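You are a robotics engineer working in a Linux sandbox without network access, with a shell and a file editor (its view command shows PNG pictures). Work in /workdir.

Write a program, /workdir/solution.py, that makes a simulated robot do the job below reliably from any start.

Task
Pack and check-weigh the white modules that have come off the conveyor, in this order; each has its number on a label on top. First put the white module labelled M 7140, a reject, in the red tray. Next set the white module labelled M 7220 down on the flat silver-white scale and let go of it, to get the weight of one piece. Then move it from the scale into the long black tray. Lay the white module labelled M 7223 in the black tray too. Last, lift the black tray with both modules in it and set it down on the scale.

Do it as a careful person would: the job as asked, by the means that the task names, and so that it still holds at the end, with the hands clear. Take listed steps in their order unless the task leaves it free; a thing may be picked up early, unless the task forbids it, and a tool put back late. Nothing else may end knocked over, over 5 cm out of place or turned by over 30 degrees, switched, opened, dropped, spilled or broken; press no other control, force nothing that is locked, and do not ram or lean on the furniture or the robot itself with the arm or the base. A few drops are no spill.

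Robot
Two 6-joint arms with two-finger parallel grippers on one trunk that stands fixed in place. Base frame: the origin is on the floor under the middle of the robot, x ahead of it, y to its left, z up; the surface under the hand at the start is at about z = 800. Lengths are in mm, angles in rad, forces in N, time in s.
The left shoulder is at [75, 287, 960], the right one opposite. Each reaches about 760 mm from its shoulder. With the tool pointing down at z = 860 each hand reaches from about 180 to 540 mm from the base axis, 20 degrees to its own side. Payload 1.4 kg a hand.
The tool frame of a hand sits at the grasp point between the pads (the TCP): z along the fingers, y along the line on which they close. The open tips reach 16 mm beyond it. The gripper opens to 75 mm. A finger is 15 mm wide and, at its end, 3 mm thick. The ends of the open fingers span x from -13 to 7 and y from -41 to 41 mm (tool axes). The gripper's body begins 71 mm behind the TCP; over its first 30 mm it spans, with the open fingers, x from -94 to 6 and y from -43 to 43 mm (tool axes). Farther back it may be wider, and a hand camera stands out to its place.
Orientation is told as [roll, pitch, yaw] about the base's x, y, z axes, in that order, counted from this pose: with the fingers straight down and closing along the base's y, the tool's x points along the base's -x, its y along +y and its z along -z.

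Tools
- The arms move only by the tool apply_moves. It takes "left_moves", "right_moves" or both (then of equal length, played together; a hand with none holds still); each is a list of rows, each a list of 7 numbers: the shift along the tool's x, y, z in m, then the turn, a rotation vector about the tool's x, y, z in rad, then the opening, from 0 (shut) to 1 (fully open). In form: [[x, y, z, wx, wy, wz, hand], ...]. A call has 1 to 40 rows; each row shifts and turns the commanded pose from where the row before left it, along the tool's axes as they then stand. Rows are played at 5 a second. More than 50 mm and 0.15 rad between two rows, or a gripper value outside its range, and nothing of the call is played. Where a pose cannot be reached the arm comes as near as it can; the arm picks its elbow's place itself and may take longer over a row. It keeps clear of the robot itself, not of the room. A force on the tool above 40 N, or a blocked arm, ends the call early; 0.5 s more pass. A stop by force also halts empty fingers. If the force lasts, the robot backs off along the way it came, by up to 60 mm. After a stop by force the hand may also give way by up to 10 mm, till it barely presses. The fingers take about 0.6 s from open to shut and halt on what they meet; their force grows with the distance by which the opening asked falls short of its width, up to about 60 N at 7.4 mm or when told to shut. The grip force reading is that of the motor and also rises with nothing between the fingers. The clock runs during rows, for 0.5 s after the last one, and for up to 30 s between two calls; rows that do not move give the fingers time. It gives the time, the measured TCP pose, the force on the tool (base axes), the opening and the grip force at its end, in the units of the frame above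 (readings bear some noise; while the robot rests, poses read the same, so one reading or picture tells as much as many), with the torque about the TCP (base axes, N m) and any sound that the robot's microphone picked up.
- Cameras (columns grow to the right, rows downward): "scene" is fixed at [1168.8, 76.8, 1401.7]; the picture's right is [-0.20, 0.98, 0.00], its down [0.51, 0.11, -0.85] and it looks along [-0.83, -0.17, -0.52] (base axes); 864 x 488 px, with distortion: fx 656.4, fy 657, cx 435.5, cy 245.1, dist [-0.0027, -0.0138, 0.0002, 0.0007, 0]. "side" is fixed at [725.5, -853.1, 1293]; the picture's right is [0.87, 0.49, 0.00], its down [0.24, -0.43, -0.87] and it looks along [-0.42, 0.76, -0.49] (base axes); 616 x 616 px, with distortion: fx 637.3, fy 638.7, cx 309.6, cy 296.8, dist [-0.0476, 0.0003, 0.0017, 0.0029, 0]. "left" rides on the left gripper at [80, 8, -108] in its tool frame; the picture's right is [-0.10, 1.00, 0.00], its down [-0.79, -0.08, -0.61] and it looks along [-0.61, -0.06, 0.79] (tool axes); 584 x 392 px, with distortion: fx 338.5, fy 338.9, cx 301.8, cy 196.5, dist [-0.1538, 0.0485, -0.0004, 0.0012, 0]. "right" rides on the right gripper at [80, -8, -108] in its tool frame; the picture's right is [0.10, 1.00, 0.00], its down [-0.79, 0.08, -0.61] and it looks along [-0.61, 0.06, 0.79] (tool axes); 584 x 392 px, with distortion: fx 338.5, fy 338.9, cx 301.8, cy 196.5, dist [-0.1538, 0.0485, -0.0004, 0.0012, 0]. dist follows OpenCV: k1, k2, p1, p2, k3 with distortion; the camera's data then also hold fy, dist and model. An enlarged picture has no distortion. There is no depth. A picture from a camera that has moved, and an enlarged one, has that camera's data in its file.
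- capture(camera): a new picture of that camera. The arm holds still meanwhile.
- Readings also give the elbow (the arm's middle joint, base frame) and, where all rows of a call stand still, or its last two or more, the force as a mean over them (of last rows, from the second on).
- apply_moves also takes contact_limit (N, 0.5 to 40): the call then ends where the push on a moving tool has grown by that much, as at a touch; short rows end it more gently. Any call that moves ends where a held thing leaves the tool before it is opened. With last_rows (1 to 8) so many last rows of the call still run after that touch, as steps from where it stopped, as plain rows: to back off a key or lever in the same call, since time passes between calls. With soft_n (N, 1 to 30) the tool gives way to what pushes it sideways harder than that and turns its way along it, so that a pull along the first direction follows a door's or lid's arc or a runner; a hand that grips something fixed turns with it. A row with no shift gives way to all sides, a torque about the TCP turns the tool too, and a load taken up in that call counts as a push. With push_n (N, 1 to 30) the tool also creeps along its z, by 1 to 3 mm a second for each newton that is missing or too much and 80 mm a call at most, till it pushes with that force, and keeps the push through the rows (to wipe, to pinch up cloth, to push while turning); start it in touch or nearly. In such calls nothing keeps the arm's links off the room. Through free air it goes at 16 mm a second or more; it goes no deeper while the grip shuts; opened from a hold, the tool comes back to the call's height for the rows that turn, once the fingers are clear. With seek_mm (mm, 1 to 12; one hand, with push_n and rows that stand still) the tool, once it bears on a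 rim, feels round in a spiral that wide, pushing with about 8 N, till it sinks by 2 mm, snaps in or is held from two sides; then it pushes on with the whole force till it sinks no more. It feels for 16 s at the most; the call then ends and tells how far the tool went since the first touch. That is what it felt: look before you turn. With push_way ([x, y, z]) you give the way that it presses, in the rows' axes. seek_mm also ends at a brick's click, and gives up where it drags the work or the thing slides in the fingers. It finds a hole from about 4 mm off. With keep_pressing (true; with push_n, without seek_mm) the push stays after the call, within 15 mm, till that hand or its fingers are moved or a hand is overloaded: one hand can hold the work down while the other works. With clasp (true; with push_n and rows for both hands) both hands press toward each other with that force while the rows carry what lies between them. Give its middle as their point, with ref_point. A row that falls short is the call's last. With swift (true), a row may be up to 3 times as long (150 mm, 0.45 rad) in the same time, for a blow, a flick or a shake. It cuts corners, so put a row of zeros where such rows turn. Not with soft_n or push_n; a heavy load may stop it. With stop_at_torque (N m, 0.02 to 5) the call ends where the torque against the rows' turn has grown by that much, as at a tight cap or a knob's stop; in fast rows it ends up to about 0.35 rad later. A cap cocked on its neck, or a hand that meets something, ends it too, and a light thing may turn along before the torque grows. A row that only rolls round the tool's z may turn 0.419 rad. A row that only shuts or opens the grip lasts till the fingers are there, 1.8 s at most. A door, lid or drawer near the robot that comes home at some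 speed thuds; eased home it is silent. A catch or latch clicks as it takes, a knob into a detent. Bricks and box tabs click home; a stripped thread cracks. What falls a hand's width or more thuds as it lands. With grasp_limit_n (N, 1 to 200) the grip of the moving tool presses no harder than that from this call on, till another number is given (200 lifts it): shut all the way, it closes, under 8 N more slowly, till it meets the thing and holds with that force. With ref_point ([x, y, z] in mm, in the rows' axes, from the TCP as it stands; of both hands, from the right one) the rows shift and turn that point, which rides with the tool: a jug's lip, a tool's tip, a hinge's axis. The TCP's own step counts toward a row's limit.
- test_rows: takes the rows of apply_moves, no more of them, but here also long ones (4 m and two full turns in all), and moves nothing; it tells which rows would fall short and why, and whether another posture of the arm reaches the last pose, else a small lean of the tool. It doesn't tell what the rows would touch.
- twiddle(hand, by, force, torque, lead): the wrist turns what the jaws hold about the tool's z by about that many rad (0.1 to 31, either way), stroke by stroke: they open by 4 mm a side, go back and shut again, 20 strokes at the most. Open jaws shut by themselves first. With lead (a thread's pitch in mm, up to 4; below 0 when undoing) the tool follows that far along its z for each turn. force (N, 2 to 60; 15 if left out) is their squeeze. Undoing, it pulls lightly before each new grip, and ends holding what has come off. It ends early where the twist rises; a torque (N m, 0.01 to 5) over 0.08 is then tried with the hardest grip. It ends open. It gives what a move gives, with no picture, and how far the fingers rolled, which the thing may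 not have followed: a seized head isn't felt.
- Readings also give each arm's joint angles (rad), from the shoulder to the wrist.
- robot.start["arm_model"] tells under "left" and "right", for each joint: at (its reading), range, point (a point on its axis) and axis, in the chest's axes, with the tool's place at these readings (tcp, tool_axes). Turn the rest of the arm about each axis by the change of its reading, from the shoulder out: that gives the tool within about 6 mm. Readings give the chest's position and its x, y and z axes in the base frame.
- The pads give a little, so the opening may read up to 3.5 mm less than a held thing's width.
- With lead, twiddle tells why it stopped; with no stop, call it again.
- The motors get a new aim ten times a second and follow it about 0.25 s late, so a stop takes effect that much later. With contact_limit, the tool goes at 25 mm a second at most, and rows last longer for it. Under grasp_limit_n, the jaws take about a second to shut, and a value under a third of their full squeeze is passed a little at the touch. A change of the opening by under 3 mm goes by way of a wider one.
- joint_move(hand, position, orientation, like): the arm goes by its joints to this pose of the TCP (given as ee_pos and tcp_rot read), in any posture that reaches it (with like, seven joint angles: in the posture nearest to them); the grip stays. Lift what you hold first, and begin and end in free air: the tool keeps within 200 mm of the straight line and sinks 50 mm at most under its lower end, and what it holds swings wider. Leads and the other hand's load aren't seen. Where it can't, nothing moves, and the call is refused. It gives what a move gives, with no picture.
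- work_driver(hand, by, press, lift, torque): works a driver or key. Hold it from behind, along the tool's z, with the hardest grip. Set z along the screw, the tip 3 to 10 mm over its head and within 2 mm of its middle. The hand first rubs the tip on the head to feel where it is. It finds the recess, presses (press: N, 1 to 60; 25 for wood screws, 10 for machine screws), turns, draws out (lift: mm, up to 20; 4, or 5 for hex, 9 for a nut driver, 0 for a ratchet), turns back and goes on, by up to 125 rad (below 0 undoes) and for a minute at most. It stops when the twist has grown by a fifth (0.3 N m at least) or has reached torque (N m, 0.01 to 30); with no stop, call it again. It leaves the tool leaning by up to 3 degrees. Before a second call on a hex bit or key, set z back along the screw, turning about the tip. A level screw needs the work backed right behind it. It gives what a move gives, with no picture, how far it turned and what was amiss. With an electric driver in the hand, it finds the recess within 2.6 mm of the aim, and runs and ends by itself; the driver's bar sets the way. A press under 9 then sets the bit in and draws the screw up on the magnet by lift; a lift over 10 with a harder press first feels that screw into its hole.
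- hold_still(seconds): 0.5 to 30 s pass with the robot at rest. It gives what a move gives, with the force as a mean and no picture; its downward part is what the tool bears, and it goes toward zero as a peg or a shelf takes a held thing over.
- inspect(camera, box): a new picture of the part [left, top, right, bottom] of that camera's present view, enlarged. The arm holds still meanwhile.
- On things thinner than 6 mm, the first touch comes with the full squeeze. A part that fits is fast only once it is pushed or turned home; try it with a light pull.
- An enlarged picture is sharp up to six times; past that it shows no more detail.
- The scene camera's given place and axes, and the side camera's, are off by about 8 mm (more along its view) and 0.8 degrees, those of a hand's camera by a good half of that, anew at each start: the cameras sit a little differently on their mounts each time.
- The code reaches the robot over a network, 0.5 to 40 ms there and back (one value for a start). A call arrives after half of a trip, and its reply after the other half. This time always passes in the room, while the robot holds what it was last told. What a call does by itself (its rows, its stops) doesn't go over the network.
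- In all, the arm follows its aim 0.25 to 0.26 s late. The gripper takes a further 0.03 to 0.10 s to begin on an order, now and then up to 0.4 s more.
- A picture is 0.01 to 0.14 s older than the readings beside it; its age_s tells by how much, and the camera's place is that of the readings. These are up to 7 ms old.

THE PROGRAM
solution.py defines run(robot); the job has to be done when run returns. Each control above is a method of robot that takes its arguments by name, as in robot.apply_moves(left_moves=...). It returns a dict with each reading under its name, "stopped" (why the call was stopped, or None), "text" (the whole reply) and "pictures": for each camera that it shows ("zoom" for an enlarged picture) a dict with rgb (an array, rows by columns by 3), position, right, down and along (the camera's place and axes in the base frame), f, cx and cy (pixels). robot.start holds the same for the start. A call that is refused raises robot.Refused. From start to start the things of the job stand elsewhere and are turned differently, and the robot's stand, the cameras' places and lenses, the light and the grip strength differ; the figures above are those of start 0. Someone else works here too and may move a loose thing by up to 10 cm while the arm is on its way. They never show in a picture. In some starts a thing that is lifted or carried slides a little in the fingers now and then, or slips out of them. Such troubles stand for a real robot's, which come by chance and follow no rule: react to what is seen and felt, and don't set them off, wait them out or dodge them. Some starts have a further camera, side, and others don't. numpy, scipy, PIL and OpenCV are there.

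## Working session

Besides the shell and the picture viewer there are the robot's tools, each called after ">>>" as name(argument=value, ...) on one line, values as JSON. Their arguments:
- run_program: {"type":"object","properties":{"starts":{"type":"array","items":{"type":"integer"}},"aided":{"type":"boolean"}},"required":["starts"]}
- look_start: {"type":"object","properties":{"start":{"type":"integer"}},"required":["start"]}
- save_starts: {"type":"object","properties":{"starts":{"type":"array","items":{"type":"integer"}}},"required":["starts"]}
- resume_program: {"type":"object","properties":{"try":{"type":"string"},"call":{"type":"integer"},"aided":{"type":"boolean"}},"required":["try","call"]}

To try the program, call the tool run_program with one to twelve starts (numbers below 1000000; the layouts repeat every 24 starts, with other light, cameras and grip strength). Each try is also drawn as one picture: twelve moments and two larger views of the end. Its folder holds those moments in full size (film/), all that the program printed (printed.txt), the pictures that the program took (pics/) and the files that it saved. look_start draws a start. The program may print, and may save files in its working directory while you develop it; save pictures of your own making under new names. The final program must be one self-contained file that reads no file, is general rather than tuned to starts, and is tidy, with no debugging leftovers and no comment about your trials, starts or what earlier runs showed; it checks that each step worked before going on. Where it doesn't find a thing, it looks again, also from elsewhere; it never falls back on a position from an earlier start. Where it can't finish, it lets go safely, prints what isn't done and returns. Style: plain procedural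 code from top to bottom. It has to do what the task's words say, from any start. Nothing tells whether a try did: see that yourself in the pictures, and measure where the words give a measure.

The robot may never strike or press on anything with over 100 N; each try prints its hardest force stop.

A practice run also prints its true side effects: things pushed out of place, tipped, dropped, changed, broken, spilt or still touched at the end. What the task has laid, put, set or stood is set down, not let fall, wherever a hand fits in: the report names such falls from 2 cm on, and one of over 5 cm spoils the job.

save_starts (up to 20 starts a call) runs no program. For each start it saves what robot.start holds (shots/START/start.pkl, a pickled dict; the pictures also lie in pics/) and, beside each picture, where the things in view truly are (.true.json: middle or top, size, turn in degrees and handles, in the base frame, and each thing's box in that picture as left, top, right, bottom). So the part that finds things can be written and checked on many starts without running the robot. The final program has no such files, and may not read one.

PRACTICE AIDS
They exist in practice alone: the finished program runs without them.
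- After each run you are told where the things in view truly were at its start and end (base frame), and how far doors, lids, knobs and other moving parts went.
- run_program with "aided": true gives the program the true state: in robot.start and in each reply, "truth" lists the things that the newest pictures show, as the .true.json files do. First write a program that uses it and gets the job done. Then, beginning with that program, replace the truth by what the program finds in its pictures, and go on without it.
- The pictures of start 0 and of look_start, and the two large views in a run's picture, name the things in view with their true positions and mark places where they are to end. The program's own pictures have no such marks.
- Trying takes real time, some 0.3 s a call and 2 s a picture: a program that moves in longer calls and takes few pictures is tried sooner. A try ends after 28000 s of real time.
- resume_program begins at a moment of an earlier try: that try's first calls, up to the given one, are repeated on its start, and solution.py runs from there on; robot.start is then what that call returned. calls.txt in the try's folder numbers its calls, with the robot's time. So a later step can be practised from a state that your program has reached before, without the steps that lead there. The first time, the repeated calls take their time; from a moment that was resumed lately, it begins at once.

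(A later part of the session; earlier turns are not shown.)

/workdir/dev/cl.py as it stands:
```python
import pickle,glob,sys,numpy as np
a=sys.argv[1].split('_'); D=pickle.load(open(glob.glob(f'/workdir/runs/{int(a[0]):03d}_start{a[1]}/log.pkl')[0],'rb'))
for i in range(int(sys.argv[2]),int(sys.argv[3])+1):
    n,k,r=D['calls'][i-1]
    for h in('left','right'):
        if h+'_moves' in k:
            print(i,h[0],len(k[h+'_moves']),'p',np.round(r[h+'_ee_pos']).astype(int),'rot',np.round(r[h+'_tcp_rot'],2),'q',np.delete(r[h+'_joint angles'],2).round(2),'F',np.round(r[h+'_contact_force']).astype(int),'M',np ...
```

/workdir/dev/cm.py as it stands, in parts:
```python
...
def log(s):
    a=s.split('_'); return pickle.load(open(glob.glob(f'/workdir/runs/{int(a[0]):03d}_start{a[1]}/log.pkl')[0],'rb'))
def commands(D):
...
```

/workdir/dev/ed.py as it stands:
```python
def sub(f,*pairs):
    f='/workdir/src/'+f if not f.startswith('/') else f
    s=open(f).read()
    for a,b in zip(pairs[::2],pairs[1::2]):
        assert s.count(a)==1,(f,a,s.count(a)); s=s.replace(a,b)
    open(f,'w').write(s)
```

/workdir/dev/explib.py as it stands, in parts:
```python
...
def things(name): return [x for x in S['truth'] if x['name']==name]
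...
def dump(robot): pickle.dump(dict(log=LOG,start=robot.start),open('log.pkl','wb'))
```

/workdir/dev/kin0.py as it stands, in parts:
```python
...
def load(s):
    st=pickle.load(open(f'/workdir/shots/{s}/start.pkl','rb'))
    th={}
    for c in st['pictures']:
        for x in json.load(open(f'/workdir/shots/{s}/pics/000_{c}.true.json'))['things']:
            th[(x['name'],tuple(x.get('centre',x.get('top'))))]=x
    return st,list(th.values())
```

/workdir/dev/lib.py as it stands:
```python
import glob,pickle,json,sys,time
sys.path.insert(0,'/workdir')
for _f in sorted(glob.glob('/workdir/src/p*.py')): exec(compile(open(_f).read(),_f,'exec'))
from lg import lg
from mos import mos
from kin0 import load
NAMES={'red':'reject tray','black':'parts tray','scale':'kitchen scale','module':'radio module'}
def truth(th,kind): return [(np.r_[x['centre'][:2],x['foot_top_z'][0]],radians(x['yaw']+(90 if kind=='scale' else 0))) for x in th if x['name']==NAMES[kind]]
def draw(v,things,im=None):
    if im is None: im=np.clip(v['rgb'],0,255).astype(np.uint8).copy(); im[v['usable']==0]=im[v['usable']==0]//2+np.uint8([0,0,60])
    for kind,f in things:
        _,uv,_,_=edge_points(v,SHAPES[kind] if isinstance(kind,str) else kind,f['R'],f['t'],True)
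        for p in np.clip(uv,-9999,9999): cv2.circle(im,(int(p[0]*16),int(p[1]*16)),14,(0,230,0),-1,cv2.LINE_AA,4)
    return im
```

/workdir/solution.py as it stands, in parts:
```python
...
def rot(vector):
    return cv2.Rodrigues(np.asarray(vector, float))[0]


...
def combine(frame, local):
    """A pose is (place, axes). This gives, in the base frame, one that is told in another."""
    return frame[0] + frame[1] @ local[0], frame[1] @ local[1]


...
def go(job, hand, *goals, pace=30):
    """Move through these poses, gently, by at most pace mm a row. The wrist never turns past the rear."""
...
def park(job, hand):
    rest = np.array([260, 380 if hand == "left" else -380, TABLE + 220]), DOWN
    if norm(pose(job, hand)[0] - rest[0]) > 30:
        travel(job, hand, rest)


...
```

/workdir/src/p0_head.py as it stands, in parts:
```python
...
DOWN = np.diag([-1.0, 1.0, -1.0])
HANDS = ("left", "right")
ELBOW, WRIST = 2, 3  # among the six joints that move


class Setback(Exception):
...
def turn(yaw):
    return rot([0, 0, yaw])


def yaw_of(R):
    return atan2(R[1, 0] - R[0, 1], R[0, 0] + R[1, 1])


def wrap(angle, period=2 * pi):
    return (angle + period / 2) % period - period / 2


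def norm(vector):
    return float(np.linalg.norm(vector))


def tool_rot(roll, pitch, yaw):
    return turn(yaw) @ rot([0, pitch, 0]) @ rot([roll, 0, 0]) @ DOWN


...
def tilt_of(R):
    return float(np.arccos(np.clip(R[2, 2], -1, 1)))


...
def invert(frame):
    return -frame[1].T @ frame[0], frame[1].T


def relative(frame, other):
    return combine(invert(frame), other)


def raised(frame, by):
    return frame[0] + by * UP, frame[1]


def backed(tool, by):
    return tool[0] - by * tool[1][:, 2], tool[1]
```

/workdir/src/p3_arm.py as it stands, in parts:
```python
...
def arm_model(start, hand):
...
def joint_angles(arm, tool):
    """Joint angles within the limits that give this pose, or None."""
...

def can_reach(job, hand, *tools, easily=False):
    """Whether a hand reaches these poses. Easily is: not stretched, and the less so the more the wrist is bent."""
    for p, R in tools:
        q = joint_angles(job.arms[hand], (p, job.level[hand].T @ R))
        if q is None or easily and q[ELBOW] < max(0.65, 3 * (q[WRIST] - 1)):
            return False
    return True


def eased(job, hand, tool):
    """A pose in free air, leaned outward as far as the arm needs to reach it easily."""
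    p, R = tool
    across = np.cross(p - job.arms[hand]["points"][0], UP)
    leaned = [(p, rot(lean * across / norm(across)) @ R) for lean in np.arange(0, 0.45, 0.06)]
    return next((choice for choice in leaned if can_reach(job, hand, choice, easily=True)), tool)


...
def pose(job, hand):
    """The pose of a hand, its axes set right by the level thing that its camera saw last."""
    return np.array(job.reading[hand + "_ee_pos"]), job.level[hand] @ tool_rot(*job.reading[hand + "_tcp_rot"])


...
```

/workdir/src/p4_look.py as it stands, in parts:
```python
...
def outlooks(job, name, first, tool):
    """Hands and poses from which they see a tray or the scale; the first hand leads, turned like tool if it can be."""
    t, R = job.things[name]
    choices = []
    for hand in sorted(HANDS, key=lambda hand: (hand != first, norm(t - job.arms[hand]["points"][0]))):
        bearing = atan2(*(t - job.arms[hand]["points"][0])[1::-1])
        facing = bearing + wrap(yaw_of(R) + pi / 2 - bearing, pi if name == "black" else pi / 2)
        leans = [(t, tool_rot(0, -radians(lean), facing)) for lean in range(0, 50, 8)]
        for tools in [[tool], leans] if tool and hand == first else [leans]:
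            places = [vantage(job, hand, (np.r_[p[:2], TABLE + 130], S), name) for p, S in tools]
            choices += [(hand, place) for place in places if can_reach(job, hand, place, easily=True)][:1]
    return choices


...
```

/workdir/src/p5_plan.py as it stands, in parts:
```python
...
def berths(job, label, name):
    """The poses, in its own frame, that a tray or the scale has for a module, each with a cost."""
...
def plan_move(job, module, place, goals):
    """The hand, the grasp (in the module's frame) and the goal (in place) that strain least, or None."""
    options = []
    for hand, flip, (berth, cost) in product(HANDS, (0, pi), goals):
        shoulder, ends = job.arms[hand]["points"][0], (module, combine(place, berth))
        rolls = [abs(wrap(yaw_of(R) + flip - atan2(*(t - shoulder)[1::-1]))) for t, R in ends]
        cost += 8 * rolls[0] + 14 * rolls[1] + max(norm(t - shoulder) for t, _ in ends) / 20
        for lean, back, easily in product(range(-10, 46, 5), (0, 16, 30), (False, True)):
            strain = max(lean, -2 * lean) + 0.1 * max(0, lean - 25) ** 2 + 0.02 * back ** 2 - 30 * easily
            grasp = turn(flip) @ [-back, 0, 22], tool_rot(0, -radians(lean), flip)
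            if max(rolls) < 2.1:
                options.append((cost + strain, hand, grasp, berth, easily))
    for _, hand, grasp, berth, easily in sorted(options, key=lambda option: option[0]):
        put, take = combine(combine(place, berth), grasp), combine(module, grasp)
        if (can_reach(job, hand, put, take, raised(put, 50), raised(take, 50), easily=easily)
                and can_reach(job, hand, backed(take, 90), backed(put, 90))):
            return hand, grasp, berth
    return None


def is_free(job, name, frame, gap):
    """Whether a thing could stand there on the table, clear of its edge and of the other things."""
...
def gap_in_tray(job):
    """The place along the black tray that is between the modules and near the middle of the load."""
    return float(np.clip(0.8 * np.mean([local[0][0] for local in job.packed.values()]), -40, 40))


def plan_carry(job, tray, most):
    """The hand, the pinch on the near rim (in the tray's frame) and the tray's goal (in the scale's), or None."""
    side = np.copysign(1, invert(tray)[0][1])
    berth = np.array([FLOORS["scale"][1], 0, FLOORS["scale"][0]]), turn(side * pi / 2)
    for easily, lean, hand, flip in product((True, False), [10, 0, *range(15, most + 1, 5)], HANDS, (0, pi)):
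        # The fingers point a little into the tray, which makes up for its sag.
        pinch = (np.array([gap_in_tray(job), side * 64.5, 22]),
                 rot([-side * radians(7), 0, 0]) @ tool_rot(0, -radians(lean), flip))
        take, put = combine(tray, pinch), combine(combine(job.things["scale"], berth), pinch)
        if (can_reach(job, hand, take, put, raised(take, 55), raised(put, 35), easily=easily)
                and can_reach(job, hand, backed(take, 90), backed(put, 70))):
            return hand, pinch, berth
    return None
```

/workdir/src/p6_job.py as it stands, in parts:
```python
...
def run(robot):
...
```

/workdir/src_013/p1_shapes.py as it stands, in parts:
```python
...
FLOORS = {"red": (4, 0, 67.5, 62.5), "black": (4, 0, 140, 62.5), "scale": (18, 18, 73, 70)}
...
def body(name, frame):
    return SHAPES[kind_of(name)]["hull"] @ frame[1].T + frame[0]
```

View /workdir/pics/a.png

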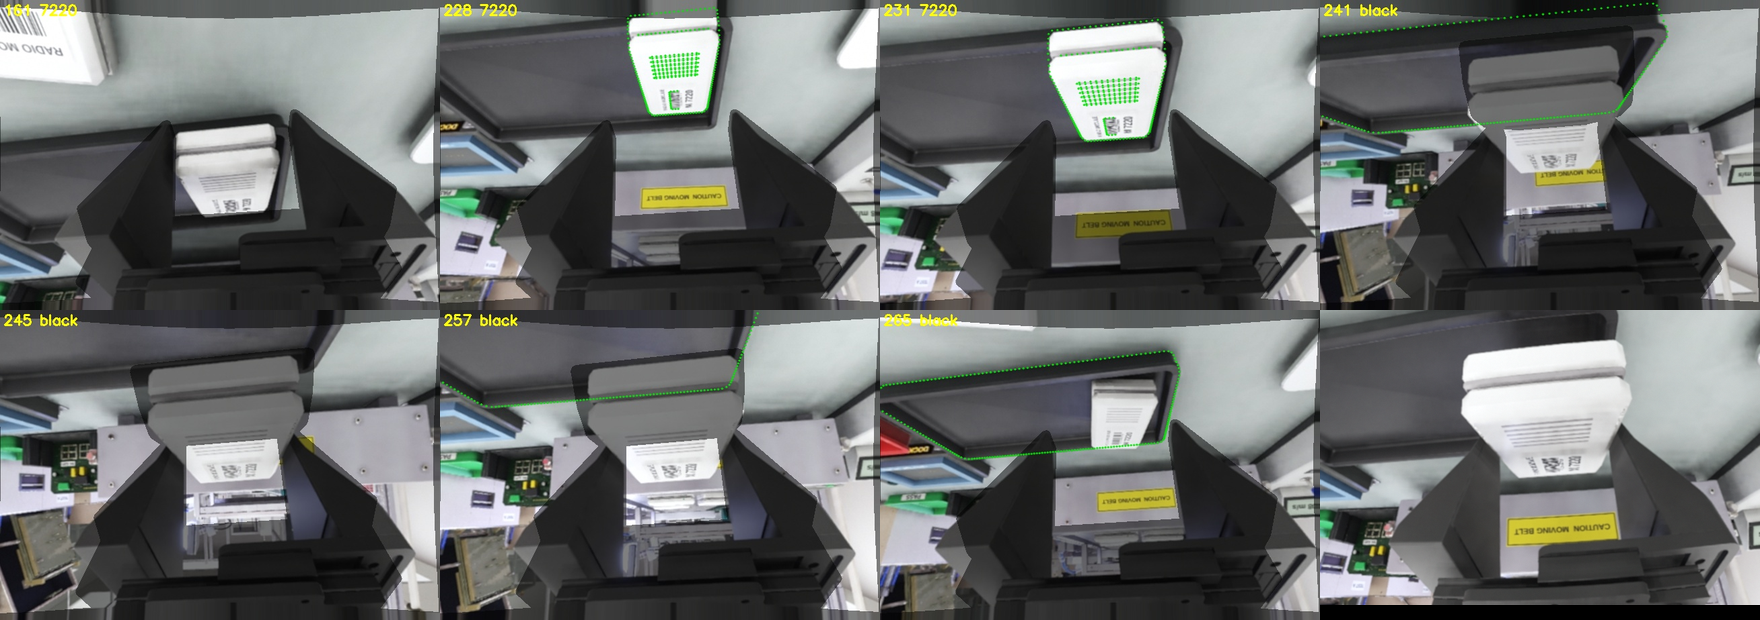

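```bash
cd /workdir/dev && cp -r ../src ../src_016 && cat > rp.py <<'E'
# replay a logged run with the code it ran with; collect in-hand cases
import sys,glob,pickle,builtins
run_id,src=sys.argv[1],sys.argv[2]
for _f in sorted(glob.glob(f'/workdir/{src}/p*.py')): exec(compile(open(_f).read(),_f,'exec'))
class Done(BaseException): pass
class Rob:
    class Refused(Exception): pass
    def __init__(s,D): s.D=D; s.start=D['start']; s.n=0
    def __getattr__(s,n):
        def f(**k):
            if s.n>=len(s.D['calls']) or s.D['calls'][s.n][0]!=n: raise Done()
            r=dict(s.D['calls'][s.n][2]); s.n+=1
            if r.get('pictures'): r['pictures']={c:dict(v,rgb=cv2.imdecode(np.frombuffer(v['rgb'],np.uint8),1)) for c,v in r['pictures'].items()}
            return r
        return f
_vl,_tv=view_with_load,take_view
def take_view(job,*a,**k):
    v=_tv(job,*a,**k); G['v']=dict(v,usable=v['usable'].copy()); return v
def view_with_load(job):
    seat=job.load.seat; r=_vl(job); v=G['v']
    if job.load.name!='black':
        if not hasattr(job.load,'first'): job.load.first=seat
        C.append((job.robot.n,dict(v,rgb=cv2.imencode('.png',v['rgb'].astype(np.uint8))[1],usable=cv2.imencode('.png',v['usable'].astype(np.uint8))[1]),pose(job,job.hand),job.load.first,seat,job.load.seat))
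    return r
print=lambda *a:0
for s in sys.argv[3:]:
    d=f'/workdir/runs/{int(run_id):03d}_start{s}'; D=pickle.load(open(d+'/log.pkl','rb')); G={}; C=[]; rob=Rob(D)
    try: run(rob)
    except Done: pass
    pickle.dump(C,open(d+'/held.pkl','wb')); builtins.print(s,rob.n,len(D['calls']),len(C),flush=True)
E
(OMP_NUM_THREADS=1 python3 rp.py 16 src_016 26 46 29 32 37 40 45 43 > /tmp/rp1.txt 2>&1 &) ; (OMP_NUM_THREADS=1 sh -c "python3 rp.py 16 src_016 34 38 25 28; python3 rp.py 13 src_013 3 12 15 17" > /tmp/rp2.txt 2>&1 &)
python3 - <<'E'
from cm import *
import os
A=[]
for d in sorted(glob.glob('/workdir/runs/01[236]_*/log.pkl')):
    D=pickle.load(open(d,'rb')); s=d.split('/')[-2]
    for i,(n,k,r) in enumerate(D.get('calls',[])):
        for h in HANDS:
            if h+'_moves' in k:
                q=np.delete(r[h+'_joint angles'],2); A.append((q[2],norm(r[h+'_contact_force']),s,i+1))
                if r['stopped']: print(s,i+1,h,q.round(2),np.round(r[h+'_ee_pos']),r['stopped'][11:60],round(r[h+'_grip_width']))
for lo in np.arange(.3,1.5,.1):
    B=[a[1] for a in A if lo<a[0]<=lo+.1]
    if B: print(round(lo,1),len(B),np.percentile(B,[50,90,100]).round())
E
```

```text
013_start22 135 left [0.33 1.13 0.43 1.3  1.59 0.36] [558. 119. 892.] row 3 (left hand): the force on the tool passed i 75
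013_start3 74 left [0.38 0.88 1.02 1.13 1.66 0.56] [488. 122. 859.] row 7 (left hand): the held thing left the tool;  0
013_start3 132 left [ 0.    0.48  1.79  0.17  1.57 -0.09] [550. 305. 870.] row 1 (left hand): the held thing left the tool;  0
013_start3 189 right [0.62 0.62 1.53 0.61 2.04 0.7 ] [470. -69. 863.] row 7 (right hand): the held thing left the tool; 0
016_start26 149 left [0.52 1.11 0.6  1.05 1.79 0.46] [556.  40. 864.] row 4 (left hand): the force on the tool passed i 62
016_start26 259 left [0.5  1.04 0.47 0.86 1.83 0.39] [621.  22. 967.] row 2 (left hand): the arm was blocked; the comma 61
016_start26 260 left [0.5  1.07 0.59 0.85 1.83 0.4 ] [606.  29. 909.] row 3 (left hand): the force on the tool passed i 61
016_start26 372 left [ 0.64  1.11  0.58  1.02  1.3  -0.91] [521. -58. 874.] row 2 (left hand): the force on the tool passed i 3
016_start26 374 left [ 0.64  1.13  0.57  1.12  1.31 -0.91] [503. -45. 860.] row 4 (left hand): the force on the tool passed i 3
016_start26 376 left [ 0.64  1.13  0.59  1.14  1.3  -0.91] [496. -38. 854.] row 4 (left hand): the force on the tool passed i 30
016_start26 377 left [ 0.63  1.12  0.58  1.13  1.3  -0.92] [506. -36. 863.] row 5 (left hand): the force on the tool passed i 30
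016_start29 111 left [0.34 0.42 1.81 0.2  1.87 0.39] [526. 173. 890.] row 14 (left hand): the held thing left the tool; 0
016_start45 173 left [0.32 1.14 0.41 1.32 1.74 1.08] [579. 117. 895.] row 5 (left hand): the force on the tool passed i 41
0.3 18 [ 5.  9. 12.]
0.4 22 [ 6. 10. 12.]
0.5 61 [ 9. 15. 22.]
0.6 138 [ 8. 14. 18.]
0.7 279 [ 7. 13. 18.]
0.8 431 [ 5. 12. 17.]
0.9 555 [ 4. 10. 17.]
1.0 378 [ 4.  9. 14.]
1.1 232 [ 5. 10. 14.]
1.2 282 [ 5.  9. 14.]
1.3 220 [ 4.  8. 14.]
1.4 279 [ 4.  7. 12.]
```

```bash
cd /workdir/dev && python3 - <<'E'
from cm import *
for d in sorted(glob.glob('/workdir/runs/01[236]_*/log.pkl')):
    D=pickle.load(open(d,'rb')); s=d.split('/')[-2]
    arms={h:arm_model(D['start'],h) for h in HANDS}
    for a in arms.values(): a['limits'][2,0]=0.25; a['limits'][3]=[-1.54,1.54]
    A=[]
    for i,h,c,r,k in commands(D):
        if r['stopped'] and 'force' in r['stopped']: break
        q=np.delete(r[h+'_joint angles'],2)
        if q[2]<.64: 
            qc=joint_angles(arms[h],c); A.append((q[2],f"{h[0]}{i}:{q[1]:.2f},{q[2]:.2f},{q[3]:.2f}/{qc[2] if qc is not None else 0:.2f} F{norm(r[h+'_contact_force']):.0f} M{norm(r[h+'_moment']):.1f}"))
    if A: print(s,*[a[1] for a in sorted(A)[:3]],sep=' | ')
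E
python3 cl.py 16_26 368 378; python3 cl.py 16_45 168 176
```

```text
012_start10 | l187:1.20,0.39,1.31/0.46 F12 M0.2 | l189:1.15,0.46,1.27/0.46 F10 M0.2 | l188:1.16,0.49,1.25/0.50 F6 M0.2
012_start13 | r255:1.25,0.29,1.15/0.00 F4 M0.1 | r258:1.24,0.31,1.13/0.00 F5 M0.1 | r256:1.25,0.34,1.12/0.00 F2 M0.1
012_start14 | l202:1.17,0.43,1.31/0.50 F4 M0.3 | l200:1.20,0.48,1.30/0.51 F3 M0.3 | l201:1.17,0.48,1.28/0.52 F5 M0.3
012_start16 | r32:1.13,0.40,1.42/0.47 F5 M0.1 | r36:1.08,0.54,1.34/0.55 F7 M0.1 | r47:0.98,0.56,1.41/0.60 F5 M0.1
012_start19 | r192:1.07,0.62,0.96/0.58 F12 M0.2 | l125:0.98,0.62,1.18/0.64 F9 M0.1 | l124:0.95,0.63,1.18/0.64 F11 M0.0
012_start21 | l184:1.02,0.50,1.36/0.45 F11 M0.1 | l92:0.96,0.51,1.41/0.52 F10 M0.1 | l183:1.05,0.52,1.34/0.45 F6 M0.1
012_start23 | l189:1.33,0.26,1.31/0.00 F7 M0.3 | l190:1.19,0.37,1.22/0.00 F6 M0.2 | l182:1.16,0.56,1.04/0.55 F16 M0.1
012_start4 | l195:1.04,0.45,1.37/0.52 F9 M0.1 | l87:0.95,0.61,1.33/0.62 F9 M0.1
013_start0 | l184:1.13,0.45,1.19/0.50 F8 M0.2 | l183:1.14,0.52,1.17/0.52 F12 M0.1
013_start12 | l184:0.95,0.63,1.32/0.65 F11 M0.1
013_start15 | l216:1.25,0.28,1.26/0.00 F4 M0.2 | l215:1.23,0.29,1.26/0.00 F4 M0.2 | l214:1.23,0.29,1.26/0.00 F6 M0.2
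013_start17 | l184:1.12,0.31,1.44/0.59 F1 M0.0 | l181:1.10,0.35,1.42/0.00 F5 M0.1 | l185:0.99,0.62,1.34/0.00 F7 M0.1
013_start20 | r174:1.23,0.32,1.29/0.00 F6 M0.1 | r175:1.23,0.32,1.29/0.00 F3 M0.1 | r172:1.20,0.35,1.28/0.00 F4 M0.1
013_start22 | l132:1.10,0.33,1.33/0.00 F9 M1.4
013_start3 | l241:1.28,0.31,0.95/0.00 F6 M0.1 | l240:1.21,0.39,0.91/0.38 F3 M0.1 | l242:1.29,0.49,0.79/0.53 F6 M0.1
016_start26 | l143:1.06,0.58,0.91/0.60 F11 M0.2 | l124:1.11,0.59,0.96/0.64 F13 M0.1 | l123:1.09,0.60,0.94/0.62 F6 M0.1
016_start29 | r219:1.28,0.30,0.97/0.41 F3 M0.1 | r218:1.25,0.32,0.97/0.41 F7 M0.1 | l152:1.21,0.41,1.03/0.39 F10 M0.1
016_start32 | l155:1.16,0.57,0.78/0.58 F2 M0.2 | l111:1.12,0.64,0.84/0.63 F3 M0.1
016_start34 | l496:1.15,0.49,0.81/0.59 F6 M0.1 | l493:1.16,0.51,0.81/0.58 F16 M0.1 | l495:1.16,0.52,0.79/0.59 F12 M0.1
016_start37 | r185:1.27,0.26,1.17/0.00 F1 M0.1 | r184:1.26,0.27,1.16/0.00 F2 M0.2 | r186:1.27,0.27,1.17/0.00 F2 M0.1
016_start38 | l197:1.13,0.60,1.23/0.59 F10 M0.2 | l199:1.08,0.60,1.18/0.58 F5 M0.2 | l198:1.11,0.62,1.19/0.59 F6 M0.3
016_start40 | r32:1.08,0.50,1.37/0.52 F11 M0.1 | r36:1.05,0.59,1.29/0.61 F6 M0.0 | r35:1.07,0.60,1.29/0.61 F5 M0.1
016_start45 | l172:1.09,0.36,1.32/0.90 F6 M0.9
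368 l 2 p [531 -63 843] rot [ 0.28 -0.48 -1.7 ] q [ 0.64  1.07  0.82  0.77  1.31 -0.92] F [ 3 -2  2] M [ 0.   0.  -0.1] w 41 
369 l 2 p [532 -64 848] rot [ 0.29 -0.49 -1.7 ] q [ 0.64  1.06  0.81  0.77  1.32 -0.92] F [ 1 -1 -2] M [0. 0. 0.] w 41 
370 l 4 p [532 -65 854] rot [ 0.29 -0.49 -1.7 ] q [ 0.64  1.06  0.79  0.79  1.31 -0.92] F [-6  6  0] M [ 0.   0.1 -0. ] w 4 
371 l 11 p [529 -64 898] rot [ 0.26 -0.49 -1.69] q [ 0.64  1.09  0.55  1.01  1.31 -0.91] F [-17  12  -8] M [-0.3 -0.1 -0.1] w 3 
372 l 2 p [521 -58 874] rot [ 0.2  -0.46 -1.66] q [ 0.64  1.11  0.58  1.02  1.3  -0.91] F [ 5 -3  0] M [0.1 0.  0. ] w 3 STOP
373 l 3 p [515 -53 855] rot [ 0.15 -0.43 -1.63] q [ 0.64  1.14  0.58  1.04  1.3  -0.91] F [ 13 -10  -2] M [ 0.2  0.1 -0. ] w 3 
374 l 11 p [503 -45 860] rot [ 0.11 -0.4  -1.62] q [ 0.64  1.13  0.57  1.12  1.31 -0.91] F [ 8 -5  0] M [ 0.  -0.1  0. ] w 3 STOP
375 l 4 p [500 -43 856] rot [ 0.09 -0.39 -1.61] q [ 0.64  1.13  0.58  1.12  1.31 -0.91] F [-11   8  -5] M [-0. -0. -0.] w 30 
376 l 11 p [496 -38 854] rot [ 0.07 -0.38 -1.6 ] q [ 0.64  1.13  0.59  1.14  1.3  -0.91] F [-3  2 -2] M [-0.  0.  0.] w 30 STOP
377 l 9 p [506 -36 863] rot [ 0.1  -0.4  -1.62] q [ 0.63  1.12  0.58  1.13  1.3  -0.92] F [ 5 -3  0] M [-0.  -0.1 -0. ] w 30 STOP
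378 l 35 p [382 302 936] rot [-0.07 -0.14 -0.04] q [-0.04  0.24  1.71  1.05  1.49 -0.07] F [ 3 -1  1] M [ 0.1 -0.  -0. ] w 30 
169 l 18 p [545 127 931] rot [ 0.   -0.47  0.05] q [0.37 0.75 1.02 0.95 1.76 0.38] F [-7  3 -2] M [-0. -0. -0.] w 75 
172 l 33 p [585 116 936] rot [-0.24 -0.33  0.77] q [0.32 1.09 0.36 1.32 1.74 1.02] F [-6  2 -2] M [-0.2 -0.8  0. ] w 41 
173 l 20 p [579 117 895] rot [-0.17 -0.27  0.81] q [0.32 1.14 0.41 1.32 1.74 1.08] F [-2  1 -4] M [-0.  -0.   0.1] w 41 STOP
174 l 3 p [578 118 896] rot [-0.17 -0.27  0.81] q [0.32 1.14 0.4  1.32 1.74 1.08] F [-4  0 -3] M [-0.1 -0.2  0. ] w 41 
175 l 21 p [436 431 939] rot [-0.04 -0.06  0.  ] q [-0.32  0.64  1.14  1.32  1.52 -0.32] F [-1 -1  0] M [-0.1  0.   0.1] w 41 
176 l 1 p [436 434 935] rot [-0.03 -0.06  0.  ] q [-0.33  0.64  1.15  1.31  1.52 -0.32] F [1 0 2] M [-0.  0.  0.] w 41 
```

```bash
cd /workdir && cat src/p*.py > solution.py && cat >> solution.py <<'E'


def fk(arm, q):
    frame = (np.zeros(3), np.eye(3))
    for point, way, angle in zip(arm["points"], arm["ways"], q - arm["at"]):
        S = rot(way * angle); frame = combine(frame, (point - S @ point, S))
    return combine(frame, arm["tool"])
def run(robot):
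    start = robot.start
    job = SimpleNamespace(robot=robot, reading=start, hand="left", load=None, arms={hand: arm_model(start, hand) for hand in HANDS},
        level={hand: np.eye(3) for hand in HANDS}, opening={hand: 1.0 for hand in HANDS})
    for h in HANDS: park(job, h)
    for h in HANDS:
        for q0, q5, tot in ((0.52, 0.46, 2.6), (0.0, 0.0, 2.6), (0.33, 1.0, 2.85)):
            o = ''
            try:
                for el in (1.2, .9, .7, .6, .5, .4, .3):
                    sh = 1.3 - el / 2 if tot < 2.7 else 1.22 - el / 2
                    sg = 1 if h == 'left' else 1
                    g = fk(job.arms[h], np.array([q0, sh, el, tot - sh - el, 1.57, q5]))
                    go(job, h, g, pace=14)
                    q = np.delete(job.reading[h + '_joint angles'], 2); r = job.reading
                    o += f" | {el}:{q[2]:.2f} w{q[3] - (tot - sh - el):+.2f} F{norm(r[h + '_contact_force']):.0f} M{norm(r[h + '_moment']):.1f}"
            except Setback as s: o += ' STOP'
            print(h[0], q0, np.round(g[0]), o)
            try: go(job, h, fk(job.arms[h], np.array([q0, .5, 1.4, tot - 1.9, 1.57, q5])))
            except Setback as s: print('stop on return')
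        park(job, h)
E
cat /tmp/rp1.txt /tmp/rp2.txt
```

```text
(no output)
```

>>> run_program(starts=[26,45], aided=true)

```text
start 26: the program ran to its end; ended at 106 s after 49 calls; force stops 3, the hardest at 40 N; side effects: none; picture: runs/017_start26/film.png
truly, at the start (base frame, mm): radio module middle [420.0, -273.0, 815.0], turned -5.0 degrees; red reject tray top [564.0, -292.0, 804.0], turned -90.0 degrees; radio module middle [384.0, 103.0, 815.0], turned 90.0 degrees; kitchen scale pan top [498.0, 300.0, 818.0], turned -90.0 degrees; black parts tray top [603.0, -31.0, 804.0], turned 91.0 degrees; radio module middle [447.0, -32.0, 815.0], turned -102.0 degrees; parts tray middle [603.0, -31.0, 811.0], turned 91.0 degrees; kitchen scale tare button middle [394.0, 245.0, 819.0], slid to -0.0 (shut 0.0, open 2.0); kitchen scale middle [480.0, 300.0, 809.0], turned -90.0 degrees; reject tray middle [564.0, -292.0, 812.0], turned -90.0 degrees
truly, at the end (base frame, mm): radio module middle [420.0, -273.0, 815.0], turned -5.0 degrees; red reject tray top [564.0, -292.0, 804.0], turned -90.0 degrees; radio module middle [384.0, 103.0, 815.0], turned 90.0 degrees; kitchen scale pan top [498.0, 300.0, 818.0], turned -90.0 degrees; black parts tray top [603.0, -31.0, 804.0], turned 91.0 degrees; radio module middle [433.0, -36.0, 815.0], turned -91.0 degrees; parts tray middle [603.0, -31.0, 811.0], turned 91.0 degrees; kitchen scale tare button middle [394.0, 245.0, 819.0], slid to -0.0 (shut 0.0, open 2.0); kitchen scale middle [480.0, 300.0, 809.0], turned -90.0 degrees; reject tray middle [564.0, -292.0, 812.0], turned -90.0 degrees
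truly, parts that move: kitchen scale tare button slides from 0 (shut) to 2 (open) mm: -0 at the start, -0 to -0 on the way, -0 at the end; belt start button slides from 0 (shut) to 4 (open) mm: -0 at the start, -0 to -0 on the way, -0 at the end; firmware button slides from 0 (shut) to 4 (open) mm: -0 at the start, -0 to -0 on the way, -0 at the end; belt speed dial turns from 0 (shut) to 180 (open) degrees: 90 at the start, 90 to 90 on the way, 90 at the end; main switch turns from 0 (shut) to 90 (open) degrees: 90 at the start, 90 to 90 on the way, 90 at the end; emergency stop button slides from 0 (shut) to 8 (open) mm: 0 at the start, 0 to 0 on the way, 0 at the end; test button slides from 0 (shut) to 4 (open) mm: -0 at the start, -0 to -0 on the way, -0 at the end
l 0.52 [558.  -8. 931.]  | 1.2:1.19 w+0.01 F7 M0.0 | 0.9:0.93 w-0.02 F11 M0.1 | 0.7:0.68 w-0.00 F16 M0.1 | 0.6:0.58 w+0.01 F14 M0.1 | 0.5:0.50 w+0.01 F26 M0.1 STOP
l 0.0 [639. 299. 928.]  | 1.2:1.20 w-0.01 F8 M0.1 | 0.9:0.91 w-0.01 F15 M0.1 | 0.7:0.71 w-0.00 F6 M0.1 | 0.6:0.59 w-0.01 F8 M0.1 STOP
l 0.33 [541.  95. 957.]  | 1.2:1.22 w-0.02 F4 M0.0 | 0.9:0.92 w-0.01 F9 M0.1 | 0.7:0.66 w-0.05 F15 M0.5 | 0.6:0.64 w-0.11 F9 M1.1 STOP
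r 0.52 [559.   8. 931.]  | 1.2:1.19 w+0.01 F7 M0.0 | 0.9:0.92 w-0.01 F8 M0.1 | 0.7:0.72 w-0.01 F15 M0.1 | 0.6:0.62 w-0.01 F11 M0.0 | 0.5:0.47 w+0.02 F3 M0.1 | 0.4:0.41 w-0.00 F3 M0.1 | 0.3:0.29 w-0.00 F3 M0.1
r 0.0 [ 643. -300.  929.]  | 1.2:1.22 w-0.01 F6 M0.1 | 0.9:0.90 w-0.01 F8 M0.1 | 0.7:0.69 w+0.01 F8 M0.1 | 0.6:0.59 w+0.00 F8 M0.0 | 0.5:0.50 w-0.00 F13 M0.1 | 0.4:0.41 w-0.00 F10 M0.1 | 0.3:0.39 w-0.04 F6 M0.0
r 0.33 [545. -95. 958.]  | 1.2:1.21 w-0.01 F2 M0.1 | 0.9:0.92 w-0.00 F5 M0.0 | 0.7:0.71 w-0.01 F11 M0.1 | 0.6:0.58 w+0.01 F7 M0.1 | 0.5:0.53 w-0.01 F6 M0.1 | 0.4:0.36 w+0.02 F3 M0.0 | 0.3:0.44 w-0.07 F3 M0.1

start 45: the program ran to its end; ended at 109 s after 54 calls; force stops 0; side effects: none; picture: runs/017_start45/film.png
truly, at the start (base frame, mm): radio module middle [484.0, -90.0, 815.0], turned -96.0 degrees; red reject tray top [593.0, -180.0, 804.0], turned 96.0 degrees; radio module middle [464.0, 206.0, 815.0], turned 105.0 degrees; kitchen scale pan top [548.0, 427.0, 818.0], turned -90.0 degrees; black parts tray top [651.0, 140.0, 804.0], turned 93.0 degrees; radio module middle [501.0, 69.0, 815.0], turned -81.0 degrees; parts tray middle [651.0, 140.0, 811.0], turned 93.0 degrees; kitchen scale tare button middle [444.0, 372.0, 819.0], slid to -0.0 (shut 0.0, open 2.0); kitchen scale middle [530.0, 427.0, 809.0], turned -90.0 degrees; reject tray middle [593.0, -180.0, 812.0], turned 96.0 degrees; belt direction switch middle [728.0, 350.0, 886.0], turned to -25.0 degrees (shut -25.0, open 25.0)
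truly, at the end (base frame, mm): radio module middle [484.0, -90.0, 815.0], turned -96.0 degrees; red reject tray top [593.0, -180.0, 804.0], turned 96.0 degrees; radio module middle [464.0, 206.0, 815.0], turned 105.0 degrees; kitchen scale pan top [548.0, 427.0, 818.0], turned -90.0 degrees; black parts tray top [651.0, 140.0, 804.0], turned 93.0 degrees; radio module middle [501.0, 69.0, 815.0], turned -81.0 degrees; parts tray middle [651.0, 140.0, 811.0], turned 93.0 degrees; kitchen scale tare button middle [444.0, 372.0, 819.0], slid to -0.0 (shut 0.0, open 2.0); kitchen scale middle [530.0, 427.0, 809.0], turned -90.0 degrees; reject tray middle [593.0, -180.0, 812.0], turned 96.0 degrees
truly, parts that move: kitchen scale tare button slides from 0 (shut) to 2 (open) mm: -0 at the start, -0 to -0 on the way, -0 at the end; belt direction switch turns from -25 (shut) to 25 (open) degrees: -25 at the start, -25 to -25 on the way, -25 at the end; shuttle switch turns from -25 (shut) to 25 (open) degrees: -25 at the start, -25 to -25 on the way, -25 at the end; belt stop button slides from 0 (shut) to 4 (open) mm: -0 at the start, -0 to -0 on the way, -0 at the end; firmware button slides from 0 (shut) to 4 (open) mm: -0 at the start, -0 to -0 on the way, -0 at the end; belt start button slides from 0 (shut) to 4 (open) mm: -0 at the start, -0 to -0 on the way, -0 at the end; reset button slides from 0 (shut) to 4 (open) mm: -0 at the start, -0 to -0 on the way, -0 at the end; belt speed dial turns from 0 (shut) to 180 (open) degrees: 90 at the start, 90 to 90 on the way, 90 at the end
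l 0.52 [560.  -9. 931.]  | 1.2:1.22 w-0.00 F6 M0.0 | 0.9:0.91 w-0.02 F10 M0.1 | 0.7:0.66 w+0.03 F13 M0.1 | 0.6:0.59 w+0.01 F17 M0.1 | 0.5:0.54 w-0.02 F15 M0.1 | 0.4:0.34 w+0.02 F7 M0.1 | 0.3:0.38 w+0.00 F20 M0.1
l 0.0 [643. 300. 928.]  | 1.2:1.22 w-0.03 F1 M0.1 | 0.9:0.91 w-0.01 F15 M0.1 | 0.7:0.71 w-0.01 F12 M0.1 | 0.6:0.59 w+0.01 F13 M0.1 | 0.5:0.42 w+0.03 F10 M0.1 | 0.4:0.44 w-0.00 F2 M0.1 | 0.3:0.32 w+0.02 F5 M0.2
l 0.33 [546.  94. 957.]  | 1.2:1.21 w-0.03 F2 M0.1 | 0.9:0.92 w-0.01 F6 M0.1 | 0.7:0.70 w-0.01 F13 M0.1 | 0.6:0.60 w-0.00 F15 M0.1 | 0.5:0.46 w-0.00 F5 M0.1 | 0.4:0.36 w-0.09 F4 M0.8 | 0.3:0.44 w-0.10 F13 M1.2
r 0.52 [560.   9. 931.]  | 1.2:1.21 w+0.00 F5 M0.1 | 0.9:0.91 w-0.01 F11 M0.1 | 0.7:0.65 w+0.03 F12 M0.1 | 0.6:0.61 w-0.01 F6 M0.1 | 0.5:0.50 w-0.01 F6 M0.0 | 0.4:0.42 w-0.01 F2 M0.1 | 0.3:0.33 w-0.01 F4 M0.1
r 0.0 [ 643. -300.  928.]  | 1.2:1.20 w+0.01 F6 M0.0 | 0.9:0.89 w-0.00 F9 M0.1 | 0.7:0.68 w+0.01 F5 M0.1 | 0.6:0.62 w-0.01 F5 M0.1 | 0.5:0.47 w+0.02 F1 M0.1 | 0.4:0.37 w+0.03 F4 M0.1 | 0.3:0.36 w-0.04 F4 M0.1
r 0.33 [546. -95. 957.]  | 1.2:1.17 w+0.03 F2 M0.1 | 0.9:0.92 w-0.01 F10 M0.1 | 0.7:0.68 w+0.01 F4 M0.0 | 0.6:0.62 w-0.01 F7 M0.0 | 0.5:0.46 w+0.03 F3 M0.1 | 0.4:0.38 w+0.01 F4 M0.0 | 0.3:0.36 w-0.03 F1 M0.1
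```

```bash
cd /workdir/dev && python3 - <<'E'
from ed import sub
sub('p0_head.py','ELBOW, WRIST = 2, 3  # among the six joints that move\n','ELBOW, WRIST = 2, 3  # among the six joints that move\nEASY, FAIR, BARE = 0.85, 0.65, -9.0  # how far the elbow is kept bent; a stretched arm may jam\n')
sub('p3_arm.py',
'''def can_reach(job, hand, *tools, easily=False):
    """Whether a hand reaches these poses. Easily is: not stretched, and the less so the more the wrist is bent."""
    for p, R in tools:
        q = joint_angles(job.arms[hand], (p, job.level[hand].T @ R))
        if q is None or easily and q[ELBOW] < max(0.65, 3 * (q[WRIST] - 1)):
''','''def can_reach(job, hand, *tools, bend=BARE):
    """Whether a hand reaches these poses with this bend of the elbow, and with more where the wrist is bent far."""
    for p, R in tools:
        q = joint_angles(job.arms[hand], (p, job.level[hand].T @ R))
        if q is None or q[ELBOW] < bend + 3 * max(0, q[WRIST] - 1.22):
''',
'if can_reach(job, hand, choice, easily=True)), tool)','if can_reach(job, hand, choice, bend=EASY)), tool)')
sub('p4_look.py','if can_reach(job, hand, place, easily=True)][:1]','if can_reach(job, hand, place, bend=FAIR)][:1]')
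sub('p5_plan.py',
'for lean, back, easily in product(range(-10, 46, 5), (0, 16, 30), (False, True)):','for lean, back, bend in product(range(-10, 46, 5), (0, 16, 30), strains):',
'- 30 * easily','+ strains[bend]',
'    options = []\n','    options, strains = [], {EASY: 0, FAIR: 30, BARE: 80}\n',
'options.append((cost + strain, hand, grasp, berth, easily))','options.append((cost + strain, hand, grasp, berth, bend))',
'for _, hand, grasp, berth, easily in sorted','for _, hand, grasp, berth, bend in sorted',
'raised(take, 50), easily=easily)','raised(take, 50), bend=bend)')
E
grep -n "easily" ../src/*.py; cat /tmp/rp1.txt /tmp/rp2.txt
cat > t8.py <<'E'
from lib import *
def bend(job,h,*T):
    Q=[joint_angles(job.arms[h],t) for t in T]
    return min(-1 if q is None else q[2]-3*max(0,q[3]-1.22) for q in Q)
def jobs(S=range(24)):
  for s in S:
    st,th=load(s)
    job=SimpleNamespace(arms={h:arm_model(st,h) for h in HANDS},things={},packed={},level={h:np.eye(3) for h in HANDS},mounts={h:(None,np.array([80.,0,-108])) for h in HANDS})
    ms=sorted(truth(th,'module'),key=lambda a:a[0][1])
    for n,m in zip((REJECT,SECOND,SAMPLE),ms): job.things[n]=(m[0],turn(m[1]))
    for k in('red','black','scale'):
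        t=truth(th,k); job.things[k]=(t[0][0],turn(t[0][1])) if t else (np.array([600,-250 if s==3 else -150,800.]),turn(0))
    job.front=min(body(name, job.things[name])[:, 0].min() for name in job.things) + 15
    o=f"{s:2d}"; t0=time.time()
    for lab,d in((REJECT,'red'),(SAMPLE,'scale'),(SAMPLE,'black'),(SECOND,'black')):
        p=plan_move(job,job.things[lab],job.things[d],berths(job,lab,d))
        put=combine(combine(job.things[d],p[2]),p[1])
        o+=f" | {p[0][0]} {np.degrees(tilt_of(p[1][1]@DOWN)):2.0f} {abs(p[1][0][0]):2.0f} b{bend(job,p[0],put,raised(put,50)):.2f}"
        job.things[lab]=combine(job.things[d],p[2])
        if d=='black': job.packed[lab]=p[2]
    yield s,job,o+f' {time.time()-t0:.1f}s'
if __name__=='__main__':
    for s,job,o in jobs(): print(o)
E
python3 t8.py
```

```text
../src/p3_arm.py:49:    """A pose in free air, leaned outward as far as the arm needs to reach it easily."""
../src/p5_plan.py:73:    for easily, lean, hand, flip in product((True, False), [10, 0, *range(15, most + 1, 5)], HANDS, (0, pi)):
../src/p5_plan.py:78:        if (can_reach(job, hand, take, put, raised(take, 55), raised(put, 35), easily=easily)
26 440 440 27
46 249 249 15
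29 281 281 13
32 249 249 12
37 247 247 12
34 619 619 53
38 230 230 12
25 247 247 12
28 211 211 12
 0 | r  0  0 b1.40 | l  0  0 b1.29 | l 30 16 b0.94 | r 25 16 b0.97 0.7s
 1 | r 15  0 b0.96 | l  5  0 b0.98 | l 35 30 b0.89 | r 25 16 b0.99 0.9s
 2 | r 15  0 b0.87 | l  5  0 b1.06 | l 40  0 b0.90 | r 30 16 b0.91 0.8s
 3 | r 25  0 b0.93 | l 15  0 b1.00 | l 35 30 b0.89 | r 40 16 b0.93 1.5s
 4 | r 25 16 b0.88 | l 20  0 b1.00 | l 30 16 b0.98 | l 40 16 b0.92 1.1s
 5 | r 10  0 b0.99 | l 10  0 b1.00 | l 45 16 b0.69 | r 40 30 b0.88 2.7s
 6 | r  5  0 b0.98 | l  5  0 b0.97 | l 40 16 b0.91 | r 25  0 b0.95 1.1s
 7 | r 10  0 b0.98 | l  0  0 b1.20 | l 20  0 b1.04 | l 35 16 b0.86 1.2s
 8 | r 10  0 b0.87 | l  5  0 b1.06 | l 35 30 b0.85 | l 40 30 b0.97 1.5s
 9 | r 15  0 b0.91 | l  5  0 b1.05 | l 35 30 b0.91 | r 30 16 b0.86 1.1s
10 | r  0  0 b1.25 | l  0  0 b1.08 | l 35 16 b1.00 | l 45 30 b0.87 3.6s
11 | r  5  0 b0.97 | l  0  0 b1.10 | l 25  0 b1.07 | r 25 16 b0.92 0.4s
12 | r 20  0 b1.03 | l  5  0 b1.03 | l 25  0 b0.88 | r 35 16 b0.85 0.8s
13 | r  0  0 b1.26 | l  5  0 b1.02 | l 45 30 b0.73 | r 30 16 b0.87 2.3s
14 | r 10  0 b1.07 | l 15  0 b0.92 | l 35  0 b0.88 | r 45 16 b0.67 2.3s
15 | r  5  0 b1.03 | l  0  0 b1.25 | l 35 16 b0.96 | r 10  0 b0.95 0.6s
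16 | r 20  0 b1.04 | l  5  0 b1.05 | l 40 30 b0.97 | r 25  0 b0.86 1.4s
17 | r  0  0 b1.11 | l  0  0 b1.30 | l 30 16 b0.98 | r 30  0 b0.87 0.7s
18 | r 20  0 b0.91 | l  5  0 b0.87 | l 25  0 b1.01 | l 35 16 b0.96 0.7s
19 | r 20  0 b1.06 | l 15  0 b1.22 | l 45 30 b0.90 | r 20  0 b0.87 2.0s
20 | r 15  0 b0.92 | l  5  0 b1.02 | l 40  0 b0.91 | r 25  0 b0.88 1.0s
21 | r 25  0 b0.89 | l 20  0 b1.04 | l 35 16 b1.01 | l 45 30 b0.97 1.6s
22 | r 15  0 b1.05 | l  0  0 b1.27 | l 15  0 b0.92 | r 25 16 b0.93 0.4s
23 | r 15  0 b0.93 | l  5  0 b1.04 | l 35 30 b0.89 | r 25  0 b0.87 1.1s
```

```bash
cd /workdir/dev && python3 - <<'E'
from ed import sub
import re
s=open('/workdir/src/p5_plan.py').read()
i=s.index('def plan_carry')
s=s[:i]+'''def plan_carry(job, tray, most, bends=(EASY,)):
    """The hand, the pinch on the near rim (in the tray's frame) and the tray's goal (in the scale's), or None."""
    side = np.copysign(1, invert(tray)[0][1])
    berth = np.array([FLOORS["scale"][1], 0, FLOORS["scale"][0]]), turn(side * pi / 2)
    for bend, lean, hand, flip in product(bends, [10, 0, *range(15, most + 1, 5)], HANDS, (0, pi)):
        # The fingers point a little into the tray, which makes up for its sag.
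        pinch = (np.array([gap_in_tray(job), side * 64.5, 22]),
                 rot([-side * radians(7), 0, 0]) @ tool_rot(0, -radians(lean), flip))
        take, put = combine(tray, pinch), combine(combine(job.things["scale"], berth), pinch)
        if (can_reach(job, hand, take, put, (take[0] + TRAY_LIFT, take[1]), bend=bend)
                and can_reach(job, hand, raised(put, 35), backed(take, 90), backed(put, 70))):
            return hand, pinch, berth
    return None


def plan_pull(job):
    """The hand, its hook behind the near wall (in the tray's frame) and how far to draw the tray in, or None."""
    t, R = tray = job.things["black"]
    distance = 0
    while distance < 150 and is_free(job, "black", (t - [distance + 15, 0, 0], R), 6):
        distance += 15
        if plan_carry(job, (t - [distance - 20, 0, 0], R), 20):
            break
    inside = t + R @ [gap_in_tray(job), np.copysign(25, invert(tray)[0][1]), 26]
    for bend, lean, hand in product((EASY, FAIR, BARE), range(10, 41, 5), HANDS):
        hook = inside, tool_rot(0, -radians(lean), wrap(yaw_of(R) + pi / 2, pi))
        if distance and can_reach(job, hand, raised(hook, 45), (inside - [distance + 25, 0, 0], hook[1]), bend=bend):
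            return hand, relative(tray, hook), distance
    return None


'''
open('/workdir/src/p5_plan.py','w').write(s)
sub('p0_head.py','EASY, FAIR','TRAY_LIFT = np.array([-25.0, 0, 52])  # up, and in toward the robot\nEASY, FAIR')
E
cat > t9.py <<'E'
from t8 import *
for s,job,o in jobs():
    o=f'{s:2d} {job.things["black"][0][:2].round()}'
    t,R=job.things['black']
    if not plan_carry(job,(t,R),25):
        p=plan_pull(job)
        if p:
            hook=combine((t,R),p[1]); o+=f' pull {p[0][0]} lean {np.degrees(tilt_of(hook[1]@DOWN)):.0f} b{bend(job,p[0],raised(hook,45)):.2f} by {p[2]}'; t=t-[p[2],0,0]
        else: o+=' NO PULL'
    p=plan_carry(job,(t,R),35,(EASY,FAIR,BARE))
    if p:
        take=combine((t,R),p[1]); put=combine(combine(job.things['scale'],p[2]),p[1])
        o+=f" | {p[0][0]} {round(np.degrees(np.arcsin(abs(p[1][1][0,2]))))} b{bend(job,p[0],take):.2f} {bend(job,p[0],(take[0]+TRAY_LIFT,take[1])):.2f} {bend(job,p[0],raised(put,36)):.2f}"
    print(o)
E
python3 t9.py;  cat /tmp/rp1.txt /tmp/rp2.txt | wc -l
```

```text
 0 [566. -34.] | l 25 b0.94 1.00 2.07
 1 [586. -67.] pull r lean 30 b1.01 by 75 | l 15 b0.89 0.93 1.81
 2 [603. -31.] pull r lean 35 b0.86 by 60 | l 15 b0.89 0.95 1.83
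 3 [630.   5.] pull l lean 40 b0.58 by 75 | l 10 b0.89 0.95 1.57
 4 [630. 143.] | l 10 b0.86 0.96 1.42
 5 [643. -25.] pull r lean 40 b0.82 by 120 | l 15 b0.86 0.91 1.70
 6 [580. -85.] pull r lean 25 b0.92 by 90 | l 15 b0.92 0.95 1.81
 7 [563. 100.] | l 10 b1.22 1.27 1.98
 8 [619.  22.] pull l lean 40 b1.05 by 60 | l 10 b1.10 1.15 1.83
 9 [608. -31.] pull r lean 40 b1.02 by 75 | l 15 b0.98 1.03 1.84
10 [616.  31.] | l 25 b0.85 0.93 1.98
11 [548.  30.] | l 10 b1.09 1.14 1.98
12 [580.  62.] | l 10 b1.00 1.07 1.81
13 [634. -90.] pull r lean 40 b0.97 by 135 | l 15 b0.90 0.93 1.82
14 [630.  79.] | l 25 b0.88 0.99 1.43
15 [ 533. -107.] pull r lean 15 b1.01 by 60 | l 15 b0.95 0.97 2.04
16 [596. -73.] pull r lean 35 b0.94 by 90 | l 10 b0.89 0.93 1.83
17 [577.   7.] | l 0 b0.98 1.05 2.06
18 [580. 105.] | l 10 b1.18 1.23 1.76
19 [ 577. -133.] pull r lean 20 b0.95 by 135 | l 20 b1.03 1.03 1.77
20 [580. -64.] pull r lean 30 b1.03 by 75 | l 15 b0.97 1.01 1.82
21 [651. 140.] pull l lean 35 b0.87 by 30 | l 10 b0.92 1.02 1.45
22 [530.  56.] | l 10 b1.33 1.36 2.04
23 [589. -60.] pull r lean 35 b0.98 by 75 | l 10 b0.90 0.94 1.82
12
```

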